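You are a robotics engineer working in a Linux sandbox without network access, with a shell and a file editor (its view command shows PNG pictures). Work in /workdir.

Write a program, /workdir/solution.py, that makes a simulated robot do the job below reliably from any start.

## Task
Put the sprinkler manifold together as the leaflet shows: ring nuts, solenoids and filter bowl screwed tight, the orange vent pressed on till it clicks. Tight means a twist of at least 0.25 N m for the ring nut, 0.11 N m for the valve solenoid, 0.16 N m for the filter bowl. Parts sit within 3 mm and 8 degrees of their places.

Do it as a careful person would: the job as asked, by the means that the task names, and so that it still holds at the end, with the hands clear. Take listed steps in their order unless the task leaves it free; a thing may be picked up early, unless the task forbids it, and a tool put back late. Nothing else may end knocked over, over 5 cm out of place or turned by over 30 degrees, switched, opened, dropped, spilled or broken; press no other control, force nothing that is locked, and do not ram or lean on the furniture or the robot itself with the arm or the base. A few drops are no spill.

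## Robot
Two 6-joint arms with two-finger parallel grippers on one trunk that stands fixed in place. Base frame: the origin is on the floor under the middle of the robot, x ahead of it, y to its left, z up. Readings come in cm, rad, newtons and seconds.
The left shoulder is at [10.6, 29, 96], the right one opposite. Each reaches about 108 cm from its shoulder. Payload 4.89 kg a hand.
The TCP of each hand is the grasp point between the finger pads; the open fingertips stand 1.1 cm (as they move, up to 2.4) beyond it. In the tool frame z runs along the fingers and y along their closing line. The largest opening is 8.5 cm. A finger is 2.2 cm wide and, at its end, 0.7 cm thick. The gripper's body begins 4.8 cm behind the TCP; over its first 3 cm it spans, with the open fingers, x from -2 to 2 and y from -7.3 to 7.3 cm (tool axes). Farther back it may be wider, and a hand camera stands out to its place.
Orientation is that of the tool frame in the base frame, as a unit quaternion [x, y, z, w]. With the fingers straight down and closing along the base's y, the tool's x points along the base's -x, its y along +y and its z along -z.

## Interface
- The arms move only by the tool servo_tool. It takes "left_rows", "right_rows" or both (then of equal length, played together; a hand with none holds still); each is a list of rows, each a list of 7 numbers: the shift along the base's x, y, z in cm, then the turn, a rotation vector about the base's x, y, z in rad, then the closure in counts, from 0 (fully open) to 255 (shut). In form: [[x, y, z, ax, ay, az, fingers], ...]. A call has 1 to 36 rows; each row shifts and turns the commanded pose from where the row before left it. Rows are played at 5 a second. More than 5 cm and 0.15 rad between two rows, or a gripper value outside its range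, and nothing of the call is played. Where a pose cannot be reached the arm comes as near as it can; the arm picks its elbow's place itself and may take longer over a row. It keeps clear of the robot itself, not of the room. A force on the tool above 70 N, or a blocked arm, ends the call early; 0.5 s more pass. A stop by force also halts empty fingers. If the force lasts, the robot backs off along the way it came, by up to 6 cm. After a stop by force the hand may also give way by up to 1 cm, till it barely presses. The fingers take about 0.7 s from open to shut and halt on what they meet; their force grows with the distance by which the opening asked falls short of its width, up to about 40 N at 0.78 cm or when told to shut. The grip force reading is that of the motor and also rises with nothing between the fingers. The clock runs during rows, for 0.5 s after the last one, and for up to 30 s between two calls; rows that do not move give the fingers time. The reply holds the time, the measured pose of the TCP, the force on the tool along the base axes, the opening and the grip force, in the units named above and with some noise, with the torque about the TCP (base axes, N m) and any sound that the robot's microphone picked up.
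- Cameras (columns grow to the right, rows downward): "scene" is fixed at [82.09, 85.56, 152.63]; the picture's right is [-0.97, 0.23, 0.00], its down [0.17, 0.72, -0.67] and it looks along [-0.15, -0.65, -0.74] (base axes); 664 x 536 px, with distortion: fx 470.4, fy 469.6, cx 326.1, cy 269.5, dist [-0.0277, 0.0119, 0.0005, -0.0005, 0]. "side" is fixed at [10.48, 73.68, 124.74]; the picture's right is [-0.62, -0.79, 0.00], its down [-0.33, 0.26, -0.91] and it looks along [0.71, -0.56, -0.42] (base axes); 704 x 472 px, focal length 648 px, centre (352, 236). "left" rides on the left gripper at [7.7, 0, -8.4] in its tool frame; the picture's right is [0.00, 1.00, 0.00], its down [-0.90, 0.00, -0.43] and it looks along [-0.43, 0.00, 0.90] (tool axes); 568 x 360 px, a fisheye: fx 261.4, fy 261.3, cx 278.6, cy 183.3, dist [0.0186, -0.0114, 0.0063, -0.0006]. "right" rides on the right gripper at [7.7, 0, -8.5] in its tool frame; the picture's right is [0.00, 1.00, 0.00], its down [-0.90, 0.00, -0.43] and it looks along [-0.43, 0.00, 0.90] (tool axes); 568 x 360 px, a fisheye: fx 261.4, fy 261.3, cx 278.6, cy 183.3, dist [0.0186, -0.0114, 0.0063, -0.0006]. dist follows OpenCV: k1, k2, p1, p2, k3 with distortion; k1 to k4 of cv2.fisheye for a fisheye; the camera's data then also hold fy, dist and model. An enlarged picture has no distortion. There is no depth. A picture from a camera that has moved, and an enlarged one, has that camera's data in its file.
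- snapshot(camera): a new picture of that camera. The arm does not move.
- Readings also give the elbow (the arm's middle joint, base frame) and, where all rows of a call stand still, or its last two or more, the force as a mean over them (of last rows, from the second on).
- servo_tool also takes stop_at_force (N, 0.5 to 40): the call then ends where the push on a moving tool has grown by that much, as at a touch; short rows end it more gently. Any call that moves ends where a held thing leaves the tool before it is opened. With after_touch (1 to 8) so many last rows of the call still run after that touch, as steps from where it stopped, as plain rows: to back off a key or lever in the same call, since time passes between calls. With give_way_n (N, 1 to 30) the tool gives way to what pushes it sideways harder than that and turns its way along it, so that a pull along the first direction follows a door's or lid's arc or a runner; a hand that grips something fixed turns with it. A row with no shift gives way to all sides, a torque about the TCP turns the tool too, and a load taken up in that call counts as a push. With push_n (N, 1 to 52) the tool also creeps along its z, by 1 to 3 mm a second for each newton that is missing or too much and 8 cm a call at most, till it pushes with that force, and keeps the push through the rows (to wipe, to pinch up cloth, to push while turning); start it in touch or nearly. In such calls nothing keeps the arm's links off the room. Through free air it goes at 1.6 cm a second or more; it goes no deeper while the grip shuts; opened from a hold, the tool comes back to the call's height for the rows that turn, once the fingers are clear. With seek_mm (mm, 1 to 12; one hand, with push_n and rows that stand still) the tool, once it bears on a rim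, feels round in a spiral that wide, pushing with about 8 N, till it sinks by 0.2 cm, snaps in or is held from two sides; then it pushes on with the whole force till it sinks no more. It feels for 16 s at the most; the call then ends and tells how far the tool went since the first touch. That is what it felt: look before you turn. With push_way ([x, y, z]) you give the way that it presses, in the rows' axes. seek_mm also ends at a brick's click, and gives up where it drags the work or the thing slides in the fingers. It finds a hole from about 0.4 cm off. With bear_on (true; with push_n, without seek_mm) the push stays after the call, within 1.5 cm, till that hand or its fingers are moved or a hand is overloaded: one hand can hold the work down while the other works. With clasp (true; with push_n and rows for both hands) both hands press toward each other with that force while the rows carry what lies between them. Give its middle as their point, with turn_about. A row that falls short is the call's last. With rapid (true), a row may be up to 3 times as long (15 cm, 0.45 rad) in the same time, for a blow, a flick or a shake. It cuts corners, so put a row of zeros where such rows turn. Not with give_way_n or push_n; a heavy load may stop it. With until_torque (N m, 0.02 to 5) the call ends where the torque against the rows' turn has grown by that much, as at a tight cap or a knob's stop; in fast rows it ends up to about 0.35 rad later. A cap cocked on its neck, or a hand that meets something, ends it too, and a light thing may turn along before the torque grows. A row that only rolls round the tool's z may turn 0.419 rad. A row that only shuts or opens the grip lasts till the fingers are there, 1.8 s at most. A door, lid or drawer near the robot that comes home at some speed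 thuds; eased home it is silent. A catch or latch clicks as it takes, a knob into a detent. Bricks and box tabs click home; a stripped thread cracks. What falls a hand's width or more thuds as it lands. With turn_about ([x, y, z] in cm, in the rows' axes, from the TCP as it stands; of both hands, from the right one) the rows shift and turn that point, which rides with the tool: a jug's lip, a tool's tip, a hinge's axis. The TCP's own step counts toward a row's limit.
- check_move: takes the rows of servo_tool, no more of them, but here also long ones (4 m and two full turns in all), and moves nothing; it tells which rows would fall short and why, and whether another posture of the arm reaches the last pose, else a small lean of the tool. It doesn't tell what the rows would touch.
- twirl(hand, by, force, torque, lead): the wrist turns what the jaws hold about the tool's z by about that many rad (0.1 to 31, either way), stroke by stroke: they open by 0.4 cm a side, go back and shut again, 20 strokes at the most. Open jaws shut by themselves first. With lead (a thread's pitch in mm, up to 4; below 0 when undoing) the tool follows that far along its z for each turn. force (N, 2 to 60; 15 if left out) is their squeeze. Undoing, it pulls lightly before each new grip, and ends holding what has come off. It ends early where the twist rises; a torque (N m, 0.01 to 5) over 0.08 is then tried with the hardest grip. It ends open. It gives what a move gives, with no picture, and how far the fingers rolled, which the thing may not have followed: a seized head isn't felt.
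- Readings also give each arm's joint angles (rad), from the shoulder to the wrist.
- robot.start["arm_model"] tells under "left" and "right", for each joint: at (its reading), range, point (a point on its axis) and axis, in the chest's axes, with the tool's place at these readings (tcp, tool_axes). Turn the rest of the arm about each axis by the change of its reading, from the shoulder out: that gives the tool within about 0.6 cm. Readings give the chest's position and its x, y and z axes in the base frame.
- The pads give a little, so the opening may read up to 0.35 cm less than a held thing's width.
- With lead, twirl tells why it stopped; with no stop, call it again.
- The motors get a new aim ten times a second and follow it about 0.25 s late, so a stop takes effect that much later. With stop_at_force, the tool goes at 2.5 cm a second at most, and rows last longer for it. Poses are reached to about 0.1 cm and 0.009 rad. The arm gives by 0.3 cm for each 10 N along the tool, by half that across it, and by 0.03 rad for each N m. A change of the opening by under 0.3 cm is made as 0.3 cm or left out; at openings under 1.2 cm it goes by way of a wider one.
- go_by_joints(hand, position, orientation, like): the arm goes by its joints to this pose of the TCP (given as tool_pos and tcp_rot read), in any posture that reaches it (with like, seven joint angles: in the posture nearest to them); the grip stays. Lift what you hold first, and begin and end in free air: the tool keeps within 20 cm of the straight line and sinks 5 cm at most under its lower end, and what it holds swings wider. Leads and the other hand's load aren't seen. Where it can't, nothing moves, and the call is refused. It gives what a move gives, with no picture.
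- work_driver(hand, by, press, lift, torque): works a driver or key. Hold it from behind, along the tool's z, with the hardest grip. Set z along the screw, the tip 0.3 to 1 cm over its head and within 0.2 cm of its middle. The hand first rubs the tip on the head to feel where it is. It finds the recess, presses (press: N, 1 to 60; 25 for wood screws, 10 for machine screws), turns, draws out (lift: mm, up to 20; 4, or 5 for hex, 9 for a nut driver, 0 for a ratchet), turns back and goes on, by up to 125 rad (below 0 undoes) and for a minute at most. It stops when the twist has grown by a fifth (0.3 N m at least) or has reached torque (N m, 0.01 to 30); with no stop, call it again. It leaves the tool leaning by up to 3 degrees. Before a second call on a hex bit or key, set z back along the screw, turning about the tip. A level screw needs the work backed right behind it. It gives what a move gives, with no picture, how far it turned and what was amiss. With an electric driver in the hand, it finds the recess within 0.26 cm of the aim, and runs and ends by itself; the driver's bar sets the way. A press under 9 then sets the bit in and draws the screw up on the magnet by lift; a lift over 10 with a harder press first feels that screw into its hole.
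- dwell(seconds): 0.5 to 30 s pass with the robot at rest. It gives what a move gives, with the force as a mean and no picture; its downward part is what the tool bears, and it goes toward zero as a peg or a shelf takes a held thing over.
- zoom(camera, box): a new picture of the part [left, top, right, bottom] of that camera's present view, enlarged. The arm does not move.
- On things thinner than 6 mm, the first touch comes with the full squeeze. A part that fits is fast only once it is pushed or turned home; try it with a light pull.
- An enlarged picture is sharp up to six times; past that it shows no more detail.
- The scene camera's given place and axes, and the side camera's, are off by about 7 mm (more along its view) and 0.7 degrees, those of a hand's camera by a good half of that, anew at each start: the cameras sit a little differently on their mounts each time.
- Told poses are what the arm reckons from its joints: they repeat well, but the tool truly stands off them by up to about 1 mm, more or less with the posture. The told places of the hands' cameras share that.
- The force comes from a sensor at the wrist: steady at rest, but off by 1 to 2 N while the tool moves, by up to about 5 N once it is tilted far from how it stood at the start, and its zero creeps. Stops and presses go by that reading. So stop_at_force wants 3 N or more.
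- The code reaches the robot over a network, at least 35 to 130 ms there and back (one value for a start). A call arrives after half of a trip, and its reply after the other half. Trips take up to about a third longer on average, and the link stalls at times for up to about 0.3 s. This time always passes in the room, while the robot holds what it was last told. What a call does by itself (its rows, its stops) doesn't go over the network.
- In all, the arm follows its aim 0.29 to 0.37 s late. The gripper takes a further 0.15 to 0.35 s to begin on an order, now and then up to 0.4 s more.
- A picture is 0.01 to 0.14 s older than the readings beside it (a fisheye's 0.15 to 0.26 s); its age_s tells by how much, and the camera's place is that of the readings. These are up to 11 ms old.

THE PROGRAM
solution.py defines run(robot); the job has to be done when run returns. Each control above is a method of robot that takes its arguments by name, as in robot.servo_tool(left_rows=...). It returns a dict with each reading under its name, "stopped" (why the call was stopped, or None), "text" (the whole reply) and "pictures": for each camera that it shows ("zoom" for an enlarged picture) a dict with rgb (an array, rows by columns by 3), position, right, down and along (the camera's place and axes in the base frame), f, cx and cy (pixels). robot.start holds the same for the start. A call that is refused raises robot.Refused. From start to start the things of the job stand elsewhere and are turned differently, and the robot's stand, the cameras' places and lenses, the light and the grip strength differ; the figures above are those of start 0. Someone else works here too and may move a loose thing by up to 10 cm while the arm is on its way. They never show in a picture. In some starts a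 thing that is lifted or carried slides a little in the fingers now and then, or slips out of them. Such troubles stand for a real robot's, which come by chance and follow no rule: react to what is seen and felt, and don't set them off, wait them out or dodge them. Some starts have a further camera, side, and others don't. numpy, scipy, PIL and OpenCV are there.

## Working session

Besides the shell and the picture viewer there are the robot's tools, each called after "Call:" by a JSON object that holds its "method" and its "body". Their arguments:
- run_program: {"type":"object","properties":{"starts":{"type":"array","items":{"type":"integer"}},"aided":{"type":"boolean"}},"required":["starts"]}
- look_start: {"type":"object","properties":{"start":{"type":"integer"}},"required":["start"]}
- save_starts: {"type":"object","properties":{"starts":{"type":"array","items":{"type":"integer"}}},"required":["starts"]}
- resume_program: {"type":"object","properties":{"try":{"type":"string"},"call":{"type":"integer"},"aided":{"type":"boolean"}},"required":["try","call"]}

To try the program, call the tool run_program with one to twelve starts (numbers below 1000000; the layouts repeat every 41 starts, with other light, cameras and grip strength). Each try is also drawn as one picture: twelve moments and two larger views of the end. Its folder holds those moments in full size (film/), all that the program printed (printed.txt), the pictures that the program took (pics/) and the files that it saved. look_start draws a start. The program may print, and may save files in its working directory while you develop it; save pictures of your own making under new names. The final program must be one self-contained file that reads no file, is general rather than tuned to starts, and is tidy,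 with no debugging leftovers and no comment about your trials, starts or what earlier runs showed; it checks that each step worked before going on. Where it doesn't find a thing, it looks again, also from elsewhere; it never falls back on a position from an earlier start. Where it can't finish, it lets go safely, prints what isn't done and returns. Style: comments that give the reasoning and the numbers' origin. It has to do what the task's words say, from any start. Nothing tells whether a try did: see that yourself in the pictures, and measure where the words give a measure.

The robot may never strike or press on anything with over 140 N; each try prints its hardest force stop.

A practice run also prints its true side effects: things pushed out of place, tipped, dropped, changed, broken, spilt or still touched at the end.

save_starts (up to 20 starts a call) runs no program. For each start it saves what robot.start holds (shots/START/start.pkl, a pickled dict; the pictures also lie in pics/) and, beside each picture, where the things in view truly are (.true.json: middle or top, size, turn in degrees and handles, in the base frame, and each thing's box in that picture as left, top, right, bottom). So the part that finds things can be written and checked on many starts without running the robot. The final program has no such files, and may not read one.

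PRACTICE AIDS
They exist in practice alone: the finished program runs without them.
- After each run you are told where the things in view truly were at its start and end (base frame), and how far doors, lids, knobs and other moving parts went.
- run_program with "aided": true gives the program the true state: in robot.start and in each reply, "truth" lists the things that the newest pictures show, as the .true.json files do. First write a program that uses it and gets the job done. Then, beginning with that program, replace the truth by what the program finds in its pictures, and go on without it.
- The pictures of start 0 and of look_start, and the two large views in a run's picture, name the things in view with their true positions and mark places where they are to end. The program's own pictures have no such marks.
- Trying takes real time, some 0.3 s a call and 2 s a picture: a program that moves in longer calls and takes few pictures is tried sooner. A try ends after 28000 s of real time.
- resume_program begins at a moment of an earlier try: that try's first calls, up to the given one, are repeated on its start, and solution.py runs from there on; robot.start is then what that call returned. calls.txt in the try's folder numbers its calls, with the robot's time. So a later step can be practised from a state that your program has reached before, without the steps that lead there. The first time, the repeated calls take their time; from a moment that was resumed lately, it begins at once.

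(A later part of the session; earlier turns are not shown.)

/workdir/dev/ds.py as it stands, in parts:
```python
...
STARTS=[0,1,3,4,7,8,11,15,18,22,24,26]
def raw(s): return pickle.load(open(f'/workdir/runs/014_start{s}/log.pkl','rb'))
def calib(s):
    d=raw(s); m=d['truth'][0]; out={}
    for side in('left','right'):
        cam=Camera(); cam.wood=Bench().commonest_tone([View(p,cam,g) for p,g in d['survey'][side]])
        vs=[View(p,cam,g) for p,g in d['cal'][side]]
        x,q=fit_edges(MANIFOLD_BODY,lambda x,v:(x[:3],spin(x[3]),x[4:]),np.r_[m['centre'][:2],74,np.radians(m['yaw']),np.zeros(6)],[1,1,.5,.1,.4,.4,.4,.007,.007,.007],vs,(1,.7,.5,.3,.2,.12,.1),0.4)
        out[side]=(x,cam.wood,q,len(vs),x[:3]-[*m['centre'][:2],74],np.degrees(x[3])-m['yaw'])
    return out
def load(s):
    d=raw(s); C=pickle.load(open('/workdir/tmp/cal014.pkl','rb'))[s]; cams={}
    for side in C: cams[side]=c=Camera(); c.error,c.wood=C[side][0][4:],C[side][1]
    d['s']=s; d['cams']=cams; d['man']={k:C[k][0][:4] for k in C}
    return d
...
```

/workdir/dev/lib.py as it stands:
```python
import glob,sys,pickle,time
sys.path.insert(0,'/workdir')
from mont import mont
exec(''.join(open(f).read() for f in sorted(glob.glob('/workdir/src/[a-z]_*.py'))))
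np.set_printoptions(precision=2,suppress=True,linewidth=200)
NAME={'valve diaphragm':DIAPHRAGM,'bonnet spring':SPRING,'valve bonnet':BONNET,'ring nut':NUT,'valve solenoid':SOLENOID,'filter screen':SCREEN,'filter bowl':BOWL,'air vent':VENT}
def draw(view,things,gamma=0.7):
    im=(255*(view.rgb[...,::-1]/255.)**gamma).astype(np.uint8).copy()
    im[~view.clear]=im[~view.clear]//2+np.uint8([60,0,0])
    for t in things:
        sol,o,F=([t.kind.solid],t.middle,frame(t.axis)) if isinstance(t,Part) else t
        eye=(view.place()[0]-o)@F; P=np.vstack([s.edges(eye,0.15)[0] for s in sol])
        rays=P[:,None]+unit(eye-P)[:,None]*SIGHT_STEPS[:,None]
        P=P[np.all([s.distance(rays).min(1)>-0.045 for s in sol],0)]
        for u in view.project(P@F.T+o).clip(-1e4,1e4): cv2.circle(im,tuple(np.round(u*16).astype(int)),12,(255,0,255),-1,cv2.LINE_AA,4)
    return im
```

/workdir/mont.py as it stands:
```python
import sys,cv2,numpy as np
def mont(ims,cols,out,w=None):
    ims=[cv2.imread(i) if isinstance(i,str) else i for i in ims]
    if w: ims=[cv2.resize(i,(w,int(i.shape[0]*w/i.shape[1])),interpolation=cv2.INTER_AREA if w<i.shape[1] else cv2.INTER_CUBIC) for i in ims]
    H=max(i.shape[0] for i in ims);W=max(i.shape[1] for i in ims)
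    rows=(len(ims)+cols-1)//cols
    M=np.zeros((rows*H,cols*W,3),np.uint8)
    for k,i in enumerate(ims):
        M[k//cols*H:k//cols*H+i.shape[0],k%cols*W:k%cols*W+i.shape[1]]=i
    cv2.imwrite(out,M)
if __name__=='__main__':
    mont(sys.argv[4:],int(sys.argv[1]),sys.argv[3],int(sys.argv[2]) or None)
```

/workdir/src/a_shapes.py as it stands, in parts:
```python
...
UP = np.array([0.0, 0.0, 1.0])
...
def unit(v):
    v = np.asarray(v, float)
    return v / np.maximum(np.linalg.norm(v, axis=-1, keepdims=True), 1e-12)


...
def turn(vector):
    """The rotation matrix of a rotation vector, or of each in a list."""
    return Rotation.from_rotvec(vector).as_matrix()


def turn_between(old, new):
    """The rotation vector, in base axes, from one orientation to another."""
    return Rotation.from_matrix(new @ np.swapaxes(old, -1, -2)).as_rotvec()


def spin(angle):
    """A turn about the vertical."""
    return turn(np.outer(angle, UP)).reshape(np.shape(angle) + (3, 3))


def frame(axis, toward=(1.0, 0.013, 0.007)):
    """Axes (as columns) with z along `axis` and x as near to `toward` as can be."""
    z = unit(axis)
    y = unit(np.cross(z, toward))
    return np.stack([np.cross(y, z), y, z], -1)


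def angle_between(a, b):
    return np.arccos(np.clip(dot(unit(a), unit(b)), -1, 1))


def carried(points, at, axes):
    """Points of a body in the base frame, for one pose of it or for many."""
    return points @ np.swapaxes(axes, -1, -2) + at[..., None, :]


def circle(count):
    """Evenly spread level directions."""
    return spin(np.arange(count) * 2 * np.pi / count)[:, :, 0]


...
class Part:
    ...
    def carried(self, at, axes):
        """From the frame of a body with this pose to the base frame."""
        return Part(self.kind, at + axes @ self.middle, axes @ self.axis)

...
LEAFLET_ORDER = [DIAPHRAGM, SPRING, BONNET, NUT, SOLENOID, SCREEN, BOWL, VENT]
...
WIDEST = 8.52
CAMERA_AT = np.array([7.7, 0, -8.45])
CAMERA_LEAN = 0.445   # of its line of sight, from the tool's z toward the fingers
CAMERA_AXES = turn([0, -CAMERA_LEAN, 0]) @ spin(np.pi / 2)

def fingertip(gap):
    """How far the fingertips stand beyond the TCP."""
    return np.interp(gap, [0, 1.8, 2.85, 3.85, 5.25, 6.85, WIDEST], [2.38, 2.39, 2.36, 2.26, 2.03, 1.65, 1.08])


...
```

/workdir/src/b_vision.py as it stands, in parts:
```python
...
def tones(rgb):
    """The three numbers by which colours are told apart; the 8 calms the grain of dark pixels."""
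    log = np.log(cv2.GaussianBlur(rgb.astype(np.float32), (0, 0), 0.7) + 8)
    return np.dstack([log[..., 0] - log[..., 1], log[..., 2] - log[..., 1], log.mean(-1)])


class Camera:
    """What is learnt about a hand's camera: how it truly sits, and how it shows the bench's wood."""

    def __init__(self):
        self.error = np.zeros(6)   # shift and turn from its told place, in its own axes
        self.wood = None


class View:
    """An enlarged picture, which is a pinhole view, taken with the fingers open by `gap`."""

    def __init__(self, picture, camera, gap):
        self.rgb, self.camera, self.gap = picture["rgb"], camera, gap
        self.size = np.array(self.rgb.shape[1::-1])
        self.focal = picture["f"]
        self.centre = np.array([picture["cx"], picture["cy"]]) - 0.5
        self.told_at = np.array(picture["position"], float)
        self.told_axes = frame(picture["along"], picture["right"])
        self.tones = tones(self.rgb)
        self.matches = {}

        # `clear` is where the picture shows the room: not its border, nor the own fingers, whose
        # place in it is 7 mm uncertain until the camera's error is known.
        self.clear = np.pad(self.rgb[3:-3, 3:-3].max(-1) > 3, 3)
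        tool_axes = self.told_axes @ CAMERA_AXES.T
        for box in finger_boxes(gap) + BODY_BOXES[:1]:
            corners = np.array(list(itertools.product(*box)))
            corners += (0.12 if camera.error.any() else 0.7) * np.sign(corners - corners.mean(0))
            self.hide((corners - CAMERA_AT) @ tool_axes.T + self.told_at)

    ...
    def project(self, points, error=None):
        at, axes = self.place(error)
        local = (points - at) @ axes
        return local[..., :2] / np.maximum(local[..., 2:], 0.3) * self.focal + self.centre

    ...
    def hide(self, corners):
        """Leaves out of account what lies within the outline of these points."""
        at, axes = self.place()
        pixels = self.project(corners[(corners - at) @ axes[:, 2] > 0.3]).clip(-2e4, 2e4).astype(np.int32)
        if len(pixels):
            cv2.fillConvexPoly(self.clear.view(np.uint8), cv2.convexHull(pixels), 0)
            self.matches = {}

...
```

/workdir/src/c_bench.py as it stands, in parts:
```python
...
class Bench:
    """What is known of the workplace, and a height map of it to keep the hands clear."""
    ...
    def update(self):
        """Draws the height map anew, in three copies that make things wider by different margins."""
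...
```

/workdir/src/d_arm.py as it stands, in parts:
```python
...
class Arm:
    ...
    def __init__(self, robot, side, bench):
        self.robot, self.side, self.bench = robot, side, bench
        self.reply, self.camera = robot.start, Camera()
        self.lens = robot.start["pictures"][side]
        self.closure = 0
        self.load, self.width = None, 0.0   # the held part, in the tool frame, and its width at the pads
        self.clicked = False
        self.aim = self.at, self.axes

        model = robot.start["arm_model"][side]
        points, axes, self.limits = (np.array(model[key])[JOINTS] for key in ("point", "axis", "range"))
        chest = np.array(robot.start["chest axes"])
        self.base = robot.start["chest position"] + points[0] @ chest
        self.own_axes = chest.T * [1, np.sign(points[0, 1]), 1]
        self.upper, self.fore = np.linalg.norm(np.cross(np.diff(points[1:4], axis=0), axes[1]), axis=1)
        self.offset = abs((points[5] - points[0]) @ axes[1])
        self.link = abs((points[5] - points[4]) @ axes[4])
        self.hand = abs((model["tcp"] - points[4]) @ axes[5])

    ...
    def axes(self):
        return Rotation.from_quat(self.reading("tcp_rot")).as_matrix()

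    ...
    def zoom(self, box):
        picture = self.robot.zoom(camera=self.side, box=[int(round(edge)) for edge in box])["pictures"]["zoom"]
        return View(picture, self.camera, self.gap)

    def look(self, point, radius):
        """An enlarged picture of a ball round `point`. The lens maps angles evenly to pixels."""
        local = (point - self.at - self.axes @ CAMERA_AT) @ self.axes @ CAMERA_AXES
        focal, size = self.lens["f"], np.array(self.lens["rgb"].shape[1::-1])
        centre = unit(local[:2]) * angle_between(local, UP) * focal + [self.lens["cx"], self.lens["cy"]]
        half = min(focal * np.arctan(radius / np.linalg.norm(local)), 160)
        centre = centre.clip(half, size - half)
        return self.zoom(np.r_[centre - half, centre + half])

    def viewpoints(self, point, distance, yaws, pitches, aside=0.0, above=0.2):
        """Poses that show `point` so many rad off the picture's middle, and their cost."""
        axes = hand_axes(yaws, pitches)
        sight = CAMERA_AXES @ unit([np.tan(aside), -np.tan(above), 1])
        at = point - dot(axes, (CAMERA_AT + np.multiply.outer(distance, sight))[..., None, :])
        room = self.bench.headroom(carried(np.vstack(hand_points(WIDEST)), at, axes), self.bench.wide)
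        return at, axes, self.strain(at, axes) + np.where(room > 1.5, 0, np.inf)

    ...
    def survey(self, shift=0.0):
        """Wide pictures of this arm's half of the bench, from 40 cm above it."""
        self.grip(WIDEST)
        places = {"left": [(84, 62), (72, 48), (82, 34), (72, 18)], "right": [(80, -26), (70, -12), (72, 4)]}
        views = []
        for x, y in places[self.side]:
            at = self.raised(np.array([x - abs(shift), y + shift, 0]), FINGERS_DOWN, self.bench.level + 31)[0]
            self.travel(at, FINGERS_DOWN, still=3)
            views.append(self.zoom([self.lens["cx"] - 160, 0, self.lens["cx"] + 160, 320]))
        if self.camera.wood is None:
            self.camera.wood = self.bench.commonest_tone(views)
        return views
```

```bash
cd /workdir; grep -h "SETBACK" runs/015_start{0,1,8}/log.txt | cut -c1-150; grep -v "stop_at_force': 4}" runs/015_start0/log.txt | sed -n '1,36p' | cut -c1-170
```

```text
   134 c58 !!!!! SETBACK the part cannot be put on as it is held
   167 c79 !!!!! SETBACK the part cannot be put on as it is held
   203 c101 !!!!! SETBACK the part cannot be put on as it is held
   238 c122 !!!!! SETBACK the part cannot be put on as it is held
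   277 c148 !!!!! SETBACK no place to set the part down
   414 c230 !!!!! SETBACK the part cannot be put on as it is held
   468 c255 !!!!! SETBACK the part has turned in the fingers
   500 c271 !!!!! SETBACK no place to set the part down
   516 c280 !!!!! SETBACK the part slipped out of the fingers
   552 c298 !!!!! SETBACK the left arm was stopped: stopped in row 7 (left hand): the force on the tool changed by as much as was asked; the commanded
   557 c301 !!!!! SETBACK the left arm was stopped: stopped in row 8 (left hand): the force on the tool changed by as much as was asked; the commanded
   561 c304 !!!!! SETBACK the left arm was stopped: stopped in row 5 (left hand): the force on the tool changed by as much as was asked; the commanded
  2084 c904 !!!!! SETBACK the filter bowl turns and does not get tight
   219 c108 !!!!! SETBACK no place to set the part down
   257 c132 !!!!! SETBACK the part cannot be put on as it is held
   293 c154 !!!!! SETBACK the part cannot be put on as it is held
  1576 c652 !!!!! SETBACK the solenoid turns and does not get tight
  2106 c848 !!!!! SETBACK the filter bowl turns and does not get tight
   129 c55 !!!!! SETBACK the part cannot be put on as it is held
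   191 c89 !!!!! SETBACK the part cannot be put on as it is held
   227 c111 !!!!! SETBACK the part cannot be put on as it is held
   262 c133 !!!!! SETBACK the part cannot be put on as it is held
   301 c157 !!!!! SETBACK no place to set the part down
   382 c205 !!!!! SETBACK the part cannot be put on as it is held
   417 c227 !!!!! SETBACK the part cannot be put on as it is held
   452 c251 !!!!! SETBACK the part cannot be put on as it is held
   553 c294 !!!!! SETBACK the part cannot be put on as it is held
   660 c346 !!!!! SETBACK the part cannot be put on as it is held
    57 c31 cal left (array([76.09, 17.67, 73.89]), np.float64(4.697883505238254)) [ 1.26 -0.78  4.21  1.68 -1.04 -4.9 ]
    83 c44 cal right (array([75.89, 17.89, 73.9 ]), np.float64(4.696012034205735)) [-2.91  3.56 -9.72  1.07  4.05  2.9 ]
    83 c44 parts ven(94,-8) bon(84,52) bon(70,53) dia(95,41) dia(80,39) bow(91,-16) spr(97,46) scr(87,57) nut(76,-11) nut(76,-21) spr(78,60) sol(87,-12) sol(85,-1)
    83 c44 ===== diaphragm
   120 c51 examine diaphragm left OK [94.7  41.33 76.2 ] tilt 2 e0.87 c0.95 err (array([-0.  , -0.17, -0.  ]), 0)  pic19
   120 c51 pick left SEAT hand tilt 2 held [0.   0.   2.09] lean 0 w1.0
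   131 c56   pre e0.86 c0.93 d [ 0.02 -0.02  0.  ] err (array([-0.  , -0.17, -0.  ]), 0) gap 0.84 pic22
   134 c58   load e0.44 c0.10 d [-0.14  0.02  0.16] turned 0.4 err (array([ 0.19, -0.07, -0.13]), 0) pic23
   134 c58 !!!!! SETBACK the part cannot be put on as it is held
diaphragm: the part cannot be put on as it is held
   134 c58 set_down
   137 c61   load e0.53 c0.02 d [0.02 0.02 0.02] turned 0.6 err (array([ 0.2 , -0.03, -0.14]), 1) pic24
   142 c63   lowered [89.03 26.95 74.83] low -0.06 rest 5.1 tilt 0
   154 c72 examine diaphragm left OK [88.84 26.78 74.98] tilt 2 e0.87 c0.88 err (array([ 0.04, -0.22, -0.02]), 0)  pic25
   154 c72 pick left SEAT hand tilt 2 held [0.   0.   2.09] lean 0 w1.0
   165 c77   pre e0.89 c0.92 d [-0.    0.    0.01] err (array([ 0.04, -0.22, -0.02]), 0) gap 0.84 pic28
   167 c79   load e0.44 c0.40 d [-0.11 -0.06  0.01] turned 0.1 err (array([ 0.16, -0.21, -0.13]), 1) pic29
   167 c79 !!!!! SETBACK the part cannot be put on as it is held
diaphragm: the part cannot be put on as it is held
   167 c79 set_down
   172 c83   load e0.53 c0.16 d [ 0.04 -0.02  0.03] turned 0.1 err (array([ 0.19, -0.12, -0.18]), 2) pic30
   176 c85   lowered [89.01 22.98 74.89] low -0.02 rest 5.1 tilt 0
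   188 c94 examine diaphragm left OK [88.84 22.9  74.97] tilt 2 e0.86 c0.83 err (array([ 0.04, -0.2 , -0.03]), 0)  pic31
   188 c94 pick left SEAT hand tilt 2 held [0.   0.   2.09] lean 0 w1.0
   200 c99   pre e0.82 c0.95 d [0.01 0.01 0.02] err (array([ 0.04, -0.2 , -0.03]), 0) gap 0.84 pic34
   203 c101   load e0.38 c0.09 d [-0.13 -0.02 -0.19] turned 6.9 err (array([-0.02, -0.14,  0.08]), 1) pic35
   203 c101 !!!!! SETBACK the part cannot be put on as it is held
diaphragm: the part cannot be put on as it is held
   203 c101 set_down
   208 c104   load KEPT c-0.30 d [0. 0. 0.] turned 0.0 err (array([-0.09, -0.12,  0.1 ]), 7) pic36
   211 c106   lowered [89.04 20.97 75.22] low 0.32 rest 5.1 tilt 0
   223 c115 examine diaphragm left OK [89.01 20.83 74.97] tilt 1 e0.84 c0.78 err (array([ 0.01, -0.27, -0.03]), 0)  pic37
   223 c115 pick left SEAT hand tilt 1 held [0.   0.   2.09] lean 0 w1.0
   235 c120   pre e0.84 c0.91 d [-0.03  0.02 -0.01] err (array([ 0.01, -0.27, -0.03]), 0) gap 0.84 pic40
   238 c122   load e0.57 c0.30 d [0.03 0.   0.06] turned 27.5 err (array([-0.02, -0.17, -0.22]), 0) pic41
   238 c122 !!!!! SETBACK the part cannot be put on as it is held
```

```bash
cd /workdir/dev; cat > ev.py <<'E'
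from lib import *
from PIL import Image
from multiprocessing import Pool
import os
K={k.name:k for k in LEAFLET_ORDER}
def P(t): return t and Part(K[t[0]],np.array(t[1]),np.array(t[2]))
class Run:
    def __init__(s,run,start):
        s.dir=f'/workdir/runs/{run:03d}_start{start}'; s.start=start; d=pickle.load(open(s.dir+'/log.pkl','rb')); s.events=d['events']; s.d=d; s.cams={}
        s.files=sorted(glob.glob(s.dir+'/pics/*_zoom.png'),key=lambda f:int(os.path.basename(f).split('_')[0]))
        for k,(e,w) in d['cams'].items(): s.cams[k]=c=Camera(); c.error,c.wood=e,w
    def view(s,v): return View({**v,'rgb':np.array(Image.open(s.files[v['n']]).convert('RGB'))},s.cams[v['side']],v['gap'])
    def views(s,e): return [s.view(v) for v in e['views']]
    def of(s,name): return [e for e in s.events if e['e']==name]
    def at(s,n): return [e for e in s.events if any(v['n']==n for v in e.get('views',[]))]
    def bench(s,e):
        B=Bench(); B.__dict__.update(s.d['bench']); B.origin,B.yaw=e['origin'],e['yaw']; B.fitted=[(K[n],x) for n,x in e['fitted']]; B.loose=[P(p) for p in e['loose']]; B.update(); return B
def true_of(e,p):
    T=[t for t in e['truth'] if NAME.get(t['name']) is p.kind]
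    return min(T,key=lambda t:np.linalg.norm(p.middle-t['centre'])) if T else None
def label(im,text): cv2.putText(im,text,(6,26),0,0.9,(0,255,255),2); return im
E
cat > v_load.py <<'E'
from ev import *
ims=[]; seen=set()
for s in (0,1):
  R=Run(15,s)
  for e in R.of('load'):
    p=P(e['r']).carried(e['at'],e['axes']); key=(p.kind.name,p.axis[2]<.9 ,abs(e['r'][2][0])>.3)
    if key in seen or len(ims)>=12: continue
    seen.add(key); ims.append(label(draw(R.views(e)[0],[p]),f"{s} {e['views'][0]['n']} {p.kind.name}"))
mont(ims,4,'../tmp/m.png',400)
E
python3 v_load.py; ls ../runs/015_start0/pics | grep -c png
```

```text
257
```

View /workdir/tmp/m.png

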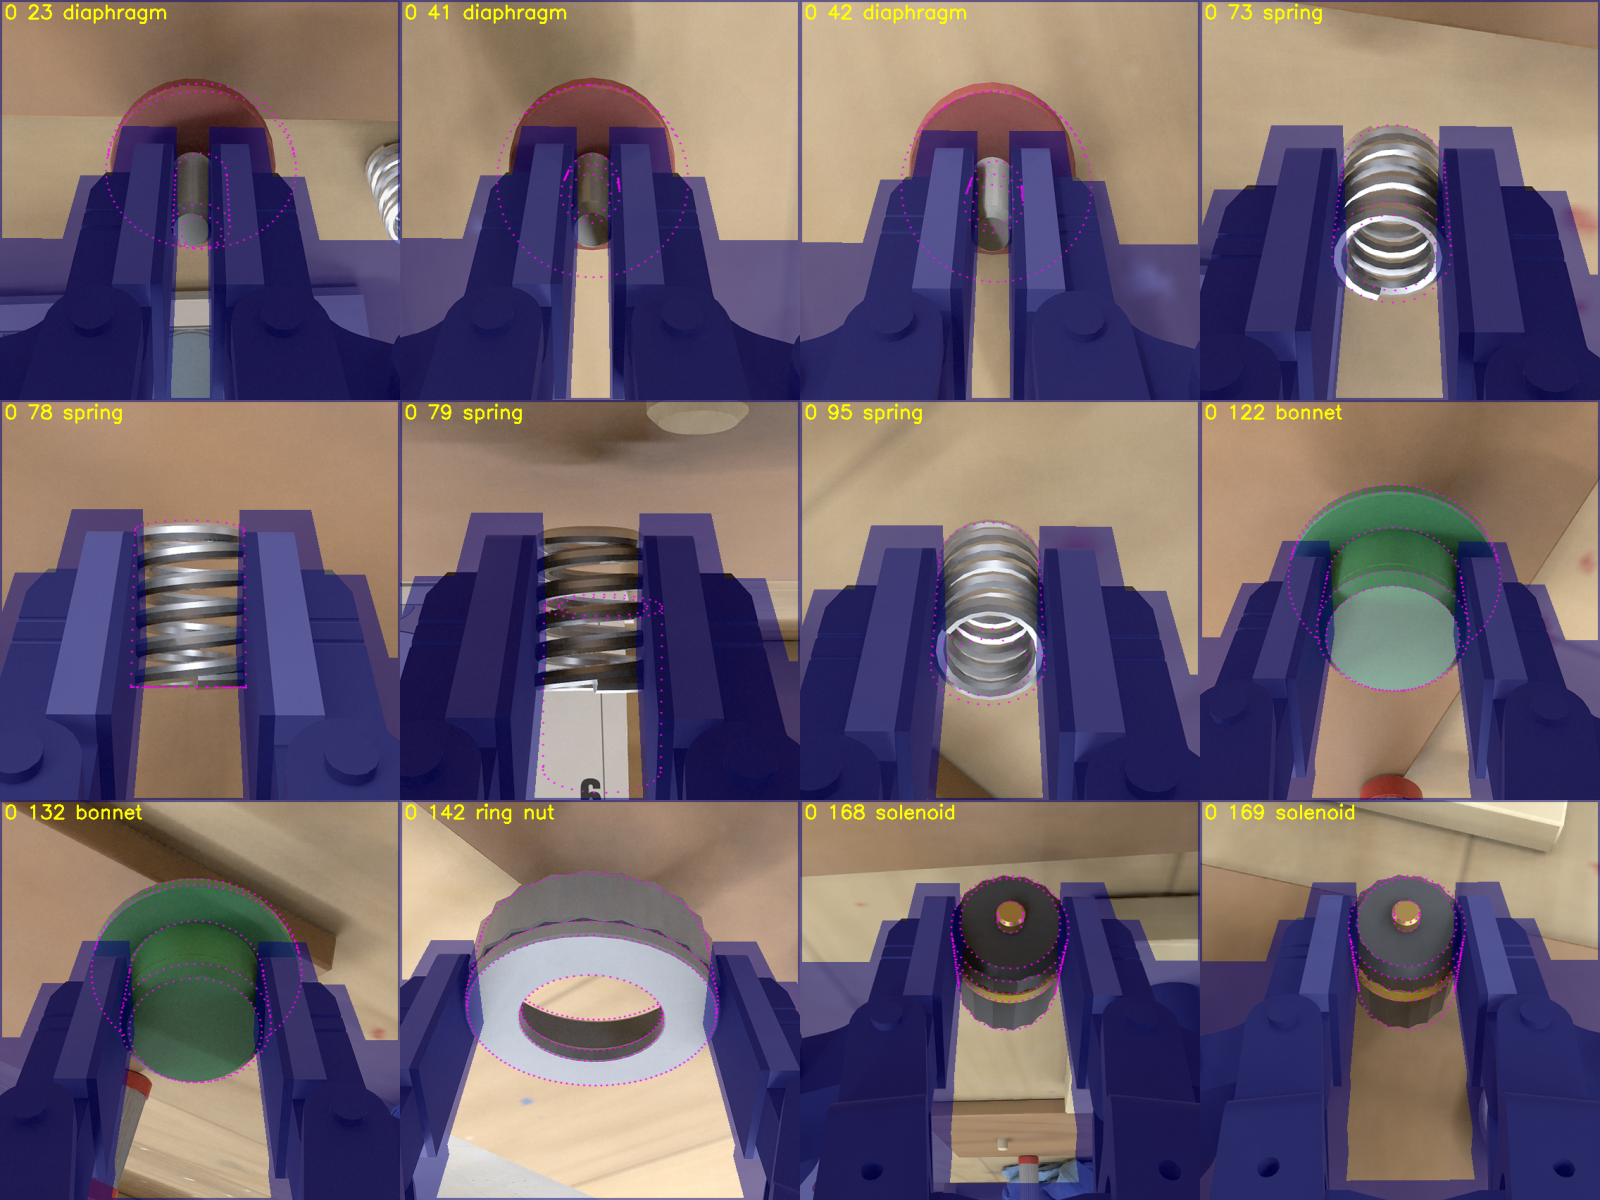

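```bash
cd /workdir/dev; cat > v1.py <<'E'
from ev import *
R=Run(15,0); ims=[]
for n in (22,23):
    e=R.at(n)[0]; v=R.views(e)[0]; p=P(e['before']).carried(e['at'],e['axes']) if n==23 else P(e['guess'])
    v.clear[:]=True; ims.append(draw(v,[p],0.6)); print(v.focal,v.centre,v.told_at,p.middle)
mont(ims,2,'../tmp/m.png',700)
E
python3 v1.py
```

```text
1488.1 [284.  216.4] [86.65 41.04 90.54] [94.7  41.33 76.2 ]
958.4 [283.6  84.2] [86.81 41.05 88.41] [94.74 41.3  78.13]
```

View /workdir/tmp/m.png

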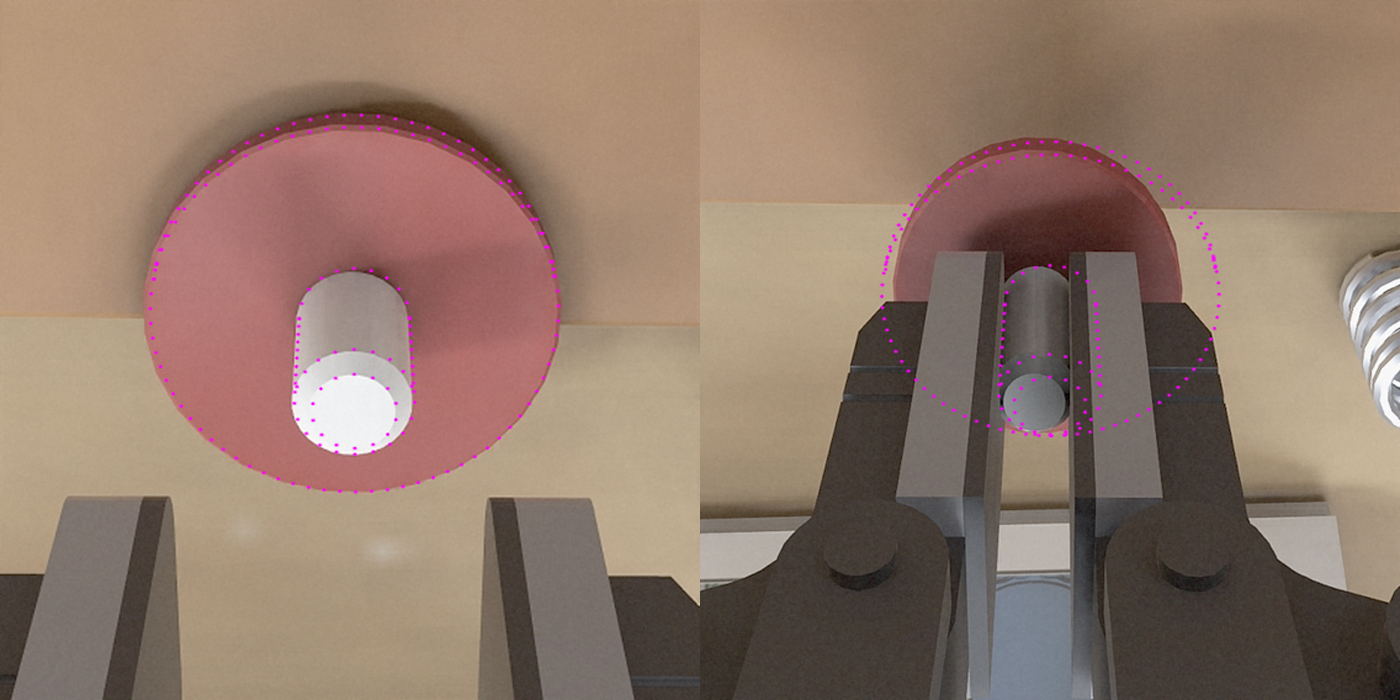

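```bash
cd /workdir; for s in 0 1 8; do echo == $s; grep -h "twirl\|until_torque\|snap\|=====.*\(nut\|sol\|bowl\|vent\)" runs/015_start$s/log.txt | sed "s/{'by.*lead': [23]}//; s/'push_n': 15, //; s/the twist at the wrist rose to the torque asked for/TQ/; s/fingers rolled//; s/np.float64//; s/  */ /g" | cut -c1-150 | head -$([ $s = 0 ] && echo 40 || echo 22); done
```

```text
== 0
 906 c471 ===== ring nut
 1026 c506 ~ twirl TQ [': 12.287', 'strokes: 6'] [73.29 17.96 81.48] F [-0.6 -0.6 0.2] Mz -0.01 gap 7.11
 1048 c514 ~ servo {'until_torque': 0.45} the torque grew by the amount asked; the commanded pose is n [] [73.26 17.89 81.25] F [-5.4 2. 3. ] Mz -0.37
 1060 c523 ===== ring nut
 1178 c558 ~ twirl TQ [': 12.095', 'strokes: 6'] [72.97 8.99 81.49] F [-0.8 -0.2 0. ] Mz 0.01 gap 7.11
 1203 c566 ~ servo {'until_torque': 0.45} the torque grew by the amount asked; the commanded pose is n [] [73.04 8.98 80.84] F [ 1.1 -1.6 0.4] Mz -0.5
 1216 c576 ===== solenoid
 1390 c637 ~ twirl TQ [': 12.235', 'strokes: 7'] [79.82 17.59 83.77] F [-0.2 -0.6 -0.5] Mz 0.0 gap 3.87
 1409 c645 ~ servo {'until_torque': 0.198} the torque grew by the amount asked; the commanded pose is n [] [79.87 17.56 83.64] F [-0.7 0.6 1.2] Mz 0.0
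 1420 c654 ===== solenoid
 1597 c716 ~ twirl TQ [': 12.06', 'strokes: 7'] [79.53 8.55 83.84] F [-0.6 -0.4 0. ] Mz 0.01 gap 3.84
 1618 c724 ~ servo {'until_torque': 0.198} None [] [79.62 8.42 83.49] F [-2.1 -1.9 14. ] Mz 0.53 gap 2.61
 1644 c733 ~ twirl TQ [': 0.0', 'strokes: 2'] [79.59 8.55 84.15] F [-0.7 -0.9 -0.1] Mz 0.01 gap 3.84
 1660 c741 ~ servo {'until_torque': 0.198} the torque grew by the amount asked; the commanded pose is n [] [79.67 8.54 83.65] F [-0.1 0. 1. ] Mz -0.2 
 1722 c779 ===== filter bowl
 1910 c843 ~ twirl TQ [': 12.06', 'strokes: 7'] [73.43 26.79 85.36] F [-0.4 -0.3 0.4] Mz -0.01 gap 5.49
 1931 c851 ~ servo {'until_torque': 0.28800000000000003} None [] [73.57 26.66 84.91] F [-1.8 -3. 14.3] Mz 0.6 gap 3.6
 1960 c860 ~ twirl TQ [': 0.0', 'strokes: 2'] [73.48 26.79 85.84] F [-0.6 -0.6 0.3] Mz 0.01 gap 5.49
 1982 c868 ~ servo {'until_torque': 0.28800000000000003} None [] [73.57 26.65 84.73] F [-2.2 -2.8 13.9] Mz 0.61 gap 3.6
 2009 c877 ~ twirl TQ [': 0.0', 'strokes: 2'] [73.47 26.79 85.9 ] F [-0.4 -0.8 0.3] Mz 0.01 gap 5.49
 2031 c885 ~ servo {'until_torque': 0.28800000000000003} None [] [73.53 26.69 84.75] F [-1.4 -2.8 14.3] Mz 0.56 gap 3.6
 2059 c894 ~ twirl TQ [': 0.0', 'strokes: 2'] [73.51 26.79 85.73] F [-0.6 -1. 0. ] Mz 0.01 gap 5.49
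 2080 c902 ~ servo {'until_torque': 0.28800000000000003} None [] [73.61 26.63 84.78] F [ 0.2 -3.5 13.8] Mz 0.63 gap 3.6
 2120 c918 ~ twirl TQ [': 0.0', 'strokes: 2'] [73.44 26.79 85.86] F [-0.8 -0.6 0.3] Mz 0.01 gap 5.49
 2141 c926 ~ servo {'until_torque': 0.28800000000000003} None [] [73.56 26.66 84.77] F [-0.1 -3.3 13.4] Mz 0.61 gap 3.63
 2168 c934 ~ twirl TQ [': 0.0', 'strokes: 2'] [73.43 26.8 85.83] F [-0.8 -0.5 0.3] Mz 0.01 gap 5.49
 2192 c942 ~ servo {'until_torque': 0.28800000000000003} None [] [73.53 26.71 84.75] F [-1.8 -0.5 16.5] Mz 0.6 gap 3.6
 2219 c950 ~ twirl TQ [': 0.0', 'strokes: 2'] [73.44 26.79 85.9 ] F [-0.5 -0.6 0.2] Mz -0.01 gap 5.49
 2240 c958 ~ servo {'until_torque': 0.28800000000000003} None [] [73.53 26.67 84.76] F [-1.3 -0.5 14.8] Mz 0.63 gap 3.6
 2266 c966 ~ twirl TQ [': 0.0', 'strokes: 2'] [73.53 26.8 85.82] F [-0.8 -0.3 0.5] Mz 0.0 gap 5.49
 2285 c974 ~ servo {'until_torque': 0.28800000000000003} the torque grew by the amount asked; the commanded pose is n [] [73.55 26.75 85.2 ] F [-0.9 0
 2296 c983 ===== air vent
 2406 c1040 ~ servo {'stop_at_force': 26} the force on the tool changed by as much as was asked; the c ['heard: snap'] [80.01 26.49 84.58] F [-0.8 -0.
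== 1
 571 c310 ===== ring nut
 698 c345 ~ twirl TQ [': 12.619', 'strokes: 7'] [80.58 23.91 81.48] F [1. 1.1 0.2] Mz 0.0 gap 7.23
 717 c351 ~ servo {'until_torque': 0.45} None [] [80.64 23.91 80.18] F [ 0.1 1.8 15.1] Mz 2.09 gap 5.76
 745 c360 ~ twirl TQ [': 0.0', 'strokes: 2'] [80.46 23.92 82. ] F [1. 0.7 0.7] Mz -0.01 gap 7.04
 765 c366 ~ servo {'until_torque': 0.45} the torque grew by the amount asked; the commanded pose is n [] [80.62 23.91 79.95] F [1.4 1.3 0.7] Mz 0.16 g
 777 c376 ===== ring nut
 958 c436 ~ twirl TQ [': 12.549', 'strokes: 7'] [71.64 21.67 81.51] F [ 0.5 1.2 -0.3] Mz -0.02 gap 7.04
 977 c442 ~ servo {'until_torque': 0.45} the torque grew by the amount asked; the commanded pose is n [] [71.78 21.58 80.05] F [1.5 1.5 1.8] Mz 0.06 g
 990 c452 ===== solenoid
 1194 c513 ~ twirl TQ [': 12.252', 'strokes: 7'] [81.55 17.32 83.71] F [0.9 1.4 0.1] Mz -0.02 gap 3.87
 1211 c521 ~ servo {'until_torque': 0.198} the torque grew by the amount asked; the commanded pose is n [] [81.65 17.28 83.61] F [0.7 2.2 1.9] Mz -0.1
 1223 c530 ===== solenoid
 1403 c592 ~ twirl TQ [': 12.06', 'strokes: 7'] [72.71 15.36 83.79] F [0.9 2.2 0.5] Mz -0.03 gap 3.87
 1428 c600 ~ servo {'until_torque': 0.198} None [] [72.77 15.33 83.3 ] F [ 2. 2.5 13.2] Mz 0.19 gap 2.56
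 1455 c608 ~ twirl TQ [': 0.0', 'strokes: 2'] [72.68 15.39 84.28] F [0.9 1.6 0. ] Mz -0.02 gap 3.87
 1475 c616 ~ servo {'until_torque': 0.198} None [] [72.77 15.3 83.21] F [-1.2 1.1 15.3] Mz 0.21 gap 2.56
 1503 c625 ~ twirl TQ [': 0.0', 'strokes: 2'] [72.71 15.37 84.13] F [0.5 2.2 0.2] Mz -0.03 gap 3.87
 1524 c633 ~ servo {'until_torque': 0.198} None [] [72.77 15.29 83.16] F [ 1.1 2.2 13.2] Mz 0.26 gap 2.56
 1552 c642 ~ twirl TQ [': 0.0', 'strokes: 2'] [72.63 15.4 84.16] F [ 0.2 1.5 -0.2] Mz -0.02 gap 3.87
 1572 c650 ~ servo {'until_torque': 0.198} None [] [72.77 15.31 83.37] F [-0.9 0.6 13.7] Mz 0.24 gap 2.56
 1611 c665 ~ twirl TQ [': 0.0', 'strokes: 2'] [72.74 15.36 84.18] F [0. 1.3 0.7] Mz -0.02 gap 3.87
 1630 c671 ~ servo {'until_torque': 0.198} None [] [72.72 15.34 83.21] F [ 0.5 1.8 13.1] Mz 0.19 gap 2.56
== 8
 917 c502 ===== ring nut
 1040 c537 ~ twirl TQ [': 12.566', 'strokes: 7'] [80.2 19.83 81.46] F [-0.2 -0.6 -0.6] Mz -0.02 gap 7.03
 1057 c543 ~ servo {'until_torque': 0.45} the torque grew by the amount asked; the commanded pose is n [] [80.28 19.88 81.04] F [-1.6 1.1 1.7] Mz -0.3
 1068 c552 ===== ring nut
 1199 c587 ~ twirl TQ [': 12.566', 'strokes: 7'] [71.32 22.59 81.42] F [-0.5 0.1 0.2] Mz -0.03 gap 7.03
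 1216 c595 ~ servo {'until_torque': 0.45} the torque grew by the amount asked; the commanded pose is n [] [71.55 22.52 81.12] F [-1.6 0.9 2.1] Mz -0.0
 1228 c604 ===== solenoid
 1407 c664 ~ twirl TQ [': 12.078', 'strokes: 7'] [77.99 13.59 83.81] F [-0.3 -0.4 -0.2] Mz -0.03 gap 3.85
 1427 c672 ~ servo {'until_torque': 0.198} None [] [78.02 13.49 83.46] F [-2.1 -1. 14.4] Mz 0.21 gap 2.55
 1454 c681 ~ twirl TQ [': 0.0', 'strokes: 2'] [78.1 13.57 84.09] F [-0.3 -0.7 0.5] Mz -0.01 gap 3.85
 1469 c689 ~ servo {'until_torque': 0.198} the torque grew by the amount asked; the commanded pose is n [] [78.01 13.56 83.67] F [-1. 0.7 2.1] Mz 0.01
 1480 c698 ===== solenoid
 1659 c760 ~ twirl TQ [': 12.06', 'strokes: 7'] [69.35 16.27 83.81] F [-0.4 -0.9 0.8] Mz -0.04 gap 3.85
 1679 c768 ~ servo {'until_torque': 0.198} None [] [69.43 16.09 83.52] F [-2.9 -1.2 14.9] Mz 0.3 gap 2.55
 1705 c777 ~ twirl TQ [': 0.0', 'strokes: 2'] [69.48 16.24 84.13] F [-1.6 0. 0.6] Mz -0.03 gap 3.85
 1730 c785 ~ servo {'until_torque': 0.198} None [] [69.43 16.09 83.38] F [-2.6 -1. 15.3] Mz 0.31 gap 2.55
 1756 c794 ~ twirl TQ [': 0.0', 'strokes: 2'] [69.46 16.25 84.19] F [-1.5 -1. 0.4] Mz -0.02 gap 3.85
 1771 c802 ~ servo {'until_torque': 0.198} the torque grew by the amount asked; the commanded pose is n [] [69.42 16.22 83.7 ] F [-0.9 0.6 2.1] Mz -0.
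 1880 c864 ===== filter bowl
 2077 c935 ~ twirl TQ [': 12.252', 'strokes: 7'] [88.51 17.31 85.38] F [-1.1 -1. 1. ] Mz -0.01 gap 5.49
 2098 c943 ~ servo {'until_torque': 0.28800000000000003} None [] [88.6 17.14 84.83] F [-0.7 -2.7 14.3] Mz 0.52 gap 3.64
 2126 c952 ~ twirl TQ [': 0.0', 'strokes: 2'] [88.49 17.28 85.83] F [-1.7 -0.7 1.1] Mz -0.02 gap 5.49
```

```bash
cd /workdir/dev; python3 - <<'E'
from lib import *
for s in range(0,28,4):
    st=pickle.load(open(f'../shots/{s}/start.pkl','rb')); o=[]
    for k in('left','right'):
        p=st['pictures'][k]; A=Rotation.from_quat(st[k+'_tcp_rot']).as_matrix(); o.append(((np.array(p['position'])-st[k+'_tool_pos'])@A,1e3*turn_between(CAMERA_AXES,A.T@frame(p['along'],p['right']))))
    print(s,*o[0],*o[1])
E
grep -h "seek_mm" ../runs/015_start{0,1,8}/log.txt | cut -c1-10,60-190 | sed 's/the left tool went since the first touch//'
```

```text
0 [ 7.69 -0.16 -8.42] [-0.11 -1.03 -0.7 ] [ 7.77 -0.1  -8.53] [-1.08  0.74 -0.34]
4 [ 7.82  0.13 -8.41] [-1.51 -1.47  0.15] [ 7.65  0.14 -8.48] [-0.95 -2.05 -0.32]
8 [ 7.63 -0.1  -8.46] [-1.38  0.41  0.81] [ 7.73 -0.08 -8.45] [-1.61  0.59  0.59]
12 [ 7.64  0.11 -8.43] [ 1.69  0.53 -0.1 ] [ 7.58  0.   -8.5 ] [ 1.8  -0.62  0.4 ]
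16 [ 7.82 -0.05 -8.41] [ 0.77  0.31 -2.31] [ 7.81  0.09 -8.49] [ 0.87  0.06 -2.52]
20 [ 7.53 -0.05 -8.43] [-0.38  0.73  0.36] [ 7.66 -0.11 -8.51] [0.85 1.73 0.32]
24 [ 7.84  0.02 -8.4 ] [ 0.27 -0.3   0.59] [ 7.7   0.11 -8.48] [ 0.61 -0.09  0.35]
   670 c35nd bears again, or is held from two sides; the comm [': [0.31, -0.15, -1.16]'] [73.14 18.26
   836 c43e left tool went since the first touch: [-0.35, 0.07, -0.12]'] [73.43 17.84 83.15] F [-0.4 -2.3  4.1] Mz -0.02 gap 2.97
   895 c46nd bears again, or is held from two sides; the comm [': [-0.15, -0.15, -1.07]'] [73.35  8.6
   403 c21nd bears again, or is held from two sides; the comm [': [0.49, 0.03, -1.45]'] [80.42 23.93 
   458 c24nd bears again, or is held from two sides; the comm [': [-0.13, -0.17, -0.3]'] [72.   21.34
   822 c39nd bears again, or is held from two sides; the comm [': [-0.1, 0.36, -1.22]'] [71.85 21.92 
   872 c42nd bears again, or is held from two sides; the comm [': [-0.04, 0.07, -0.94]'] [71.85 21.74
  1108 c49e left tool went since the first touch: [-0.32, 0.08, -0.01]'] [81.47 17.35 84.  ] F [-0.1 -4.7  0.9] Mz 0.0 gap 2.56
  2306 c94nd bears again, or is held from two sides; the comm [': [0.02, 0.06, -1.51]'] [90.37 19.23 
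   189 c88d bears again, or is held from two sides; the comm [': [-0.34, 0.21, -0.09]'] [81.31 20.39 
   521 c28e left tool went since the first touch: [0.38, 0.25, -0.02]'] [81.71 21.1  82.59] F [-3.1  1.1  5.8] Mz -0.01 gap 0.84
   552 c29e left tool went since the first touch: [0.06, -0.36, -0.04]'] [79.95 20.81 82.55] F [4.2 3.8 5.1] Mz -0.18 gap 0.84
   625 c32e left tool went since the first touch: [-0.17, 0.21, -0.08]'] [80.36 19.91 82.16] F [1.5 1.5 5.9] Mz 0.03 gap 0.84
   804 c43nd bears again, or is held from two sides; the comm [': [0.3, 0.14, 0.02]'] [71.78 22.16 82
   854 c46nd bears again, or is held from two sides; the comm [': [-0.09, -0.13, -1.46]'] [80.25 19.8
```

```bash
cd /workdir; python3 - <<'E'
p='src/b_vision.py'; s=open(p).read()
s=s.replace('''    """What is learnt about a hand's camera: how it truly sits, and how it shows the bench's wood."""

    def __init__(self):
''','''    """What is learnt about a hand's camera: how it truly sits, and how it shows the bench's wood."""

    def __init__(self, picture, tool_at, tool_axes):
        self.focal, self.centre = picture["f"], np.array([picture["cx"], picture["cy"]])
        self.size = np.array(picture["rgb"].shape[1::-1])
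        # Its told place, in the tool frame.
        self.at = (picture["position"] - tool_at) @ tool_axes
        self.axes = tool_axes.T @ frame(picture["along"], picture["right"])
''')
s=s.replace('''        self.tones = tones(self.rgb)
''','''        self.tool_axes = self.told_axes @ camera.axes.T
        self.tool_at = self.told_at - self.tool_axes @ camera.at
        self.tones = tones(self.rgb)
''')
s=s.replace('''        tool_axes = self.told_axes @ CAMERA_AXES.T
''','')
s=s.replace("self.hide((corners - CAMERA_AT) @ tool_axes.T + self.told_at)","self.hide(carried(corners, self.tool_at, self.tool_axes))")
open(p,'w').write(s)
p='src/d_arm.py'; s=open(p).read()
s=s.replace('''        self.reply, self.camera = robot.start, Camera()
        self.lens = robot.start["pictures"][side]
''','''        self.reply = robot.start
        self.camera = Camera(robot.start["pictures"][side], self.at, self.axes)
''')
a=s.index("        local = (point - self.at - self.axes @ CAMERA_AT)"); b=s.index("        return self.zoom(np.r_[centre - half")
s=s[:a]+'''        camera = self.camera
        local = ((point - self.at) @ self.axes - camera.at) @ camera.axes
        centre = unit(local[:2]) * angle_between(local, UP) * camera.focal + camera.centre
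        half = min(camera.focal * np.arctan(radius / np.linalg.norm(local)), 160)
        centre = centre.clip(half, camera.size - half)
'''+s[b:]
s=s.replace("sight = CAMERA_AXES @ unit(","sight = self.camera.axes @ unit(").replace("(CAMERA_AT + np.multiply","(self.camera.at + np.multiply")
s=s.replace('''[self.lens["cx"] - 160, 0, self.lens["cx"] + 160, 320]''','''[self.camera.centre[0] - 160, 0, self.camera.centre[0] + 160, 320]''')
open(p,'w').write(s)
p='src/a_shapes.py'; s=open(p).read()
a=s.index("CAMERA_AT = "); b=s.index("\n\ndef fingertip")
s=s[:a]+s[b:]
open(p,'w').write(s)
p='dev/lib.py'; s=open(p).read()
s+='''def camera_of(start,side):
    st=pickle.load(open(f'/workdir/shots/{start}/start.pkl','rb')); return Camera(st['pictures'][side],np.array(st[side+'_tool_pos']),Rotation.from_quat(st[side+'_tcp_rot']).as_matrix())
CAMERA_AT=np.array([7.7,0,-8.45]); CAMERA_AXES=turn([0,-.445,0])@spin(np.pi/2)
'''
open(p,'w').write(s)
p='dev/ds.py'; s=open(p).read()
s=s.replace("cam=Camera();","cam=camera_of(s,side);").replace("c=Camera();","c=camera_of(s,side);")
open(p,'w').write(s)
p='dev/ev.py'; s=open(p).read()
s=s.replace("s.cams[k]=c=Camera(); c.error,c.wood=e,w","s.cams[k]=c=d['camobj'][k] if 'camobj' in d else camera_of(start,k); c.error,c.wood=e,w")
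open(p,'w').write(s)
E
cd dev; cat > v1.py <<'E'
from ds import *
ims=[]
for s,side,i in ((0,'left',1),(7,'right',1),(18,'left',3)):
    d=load(s); v=views(d,side,d['survey'][side])[i]; k=6
    im=cv2.resize((255*(v.rgb[...,::-1]/255.)**0.6).astype(np.uint8),None,fx=k,fy=k,interpolation=cv2.INTER_CUBIC)
    for sg in(-1,1):
        y,z=v.gap/2,fingertip(v.gap)
        for a,b in [((1.1,y,z),(1.1,y+.7,z)),((1.1,y+.7,z),(1.1,y+.7,z-3.75)),((1.1,y,z),(1.1,y,z-3.75)),((1.1,y,z),(-1.1,y,z)),((-1.1,y,z),(-1.1,y,z-3.75)),((1.1,y,z-3.75),(1.1,y+.7,z-3.75))]:
            for u in v.project(carried(np.linspace(a,b,8)*[1,sg,1],v.tool_at,v.tool_axes)): cv2.circle(im,tuple(np.round((u+.5)*k).astype(int)),3,(255,0,255),-1)
        u=(v.project(carried(np.array([[0.5,sg*(y+1),z-1.5]]),v.tool_at,v.tool_axes))[0]*k).astype(int); ims.append(np.pad(im,((300,300),(300,300),(0,0)))[u[1]:u[1]+600,u[0]:u[0]+600])
mont(ims,3,'../tmp/m.png',480)
E
python3 v1.py
```

```text
(no output)
```

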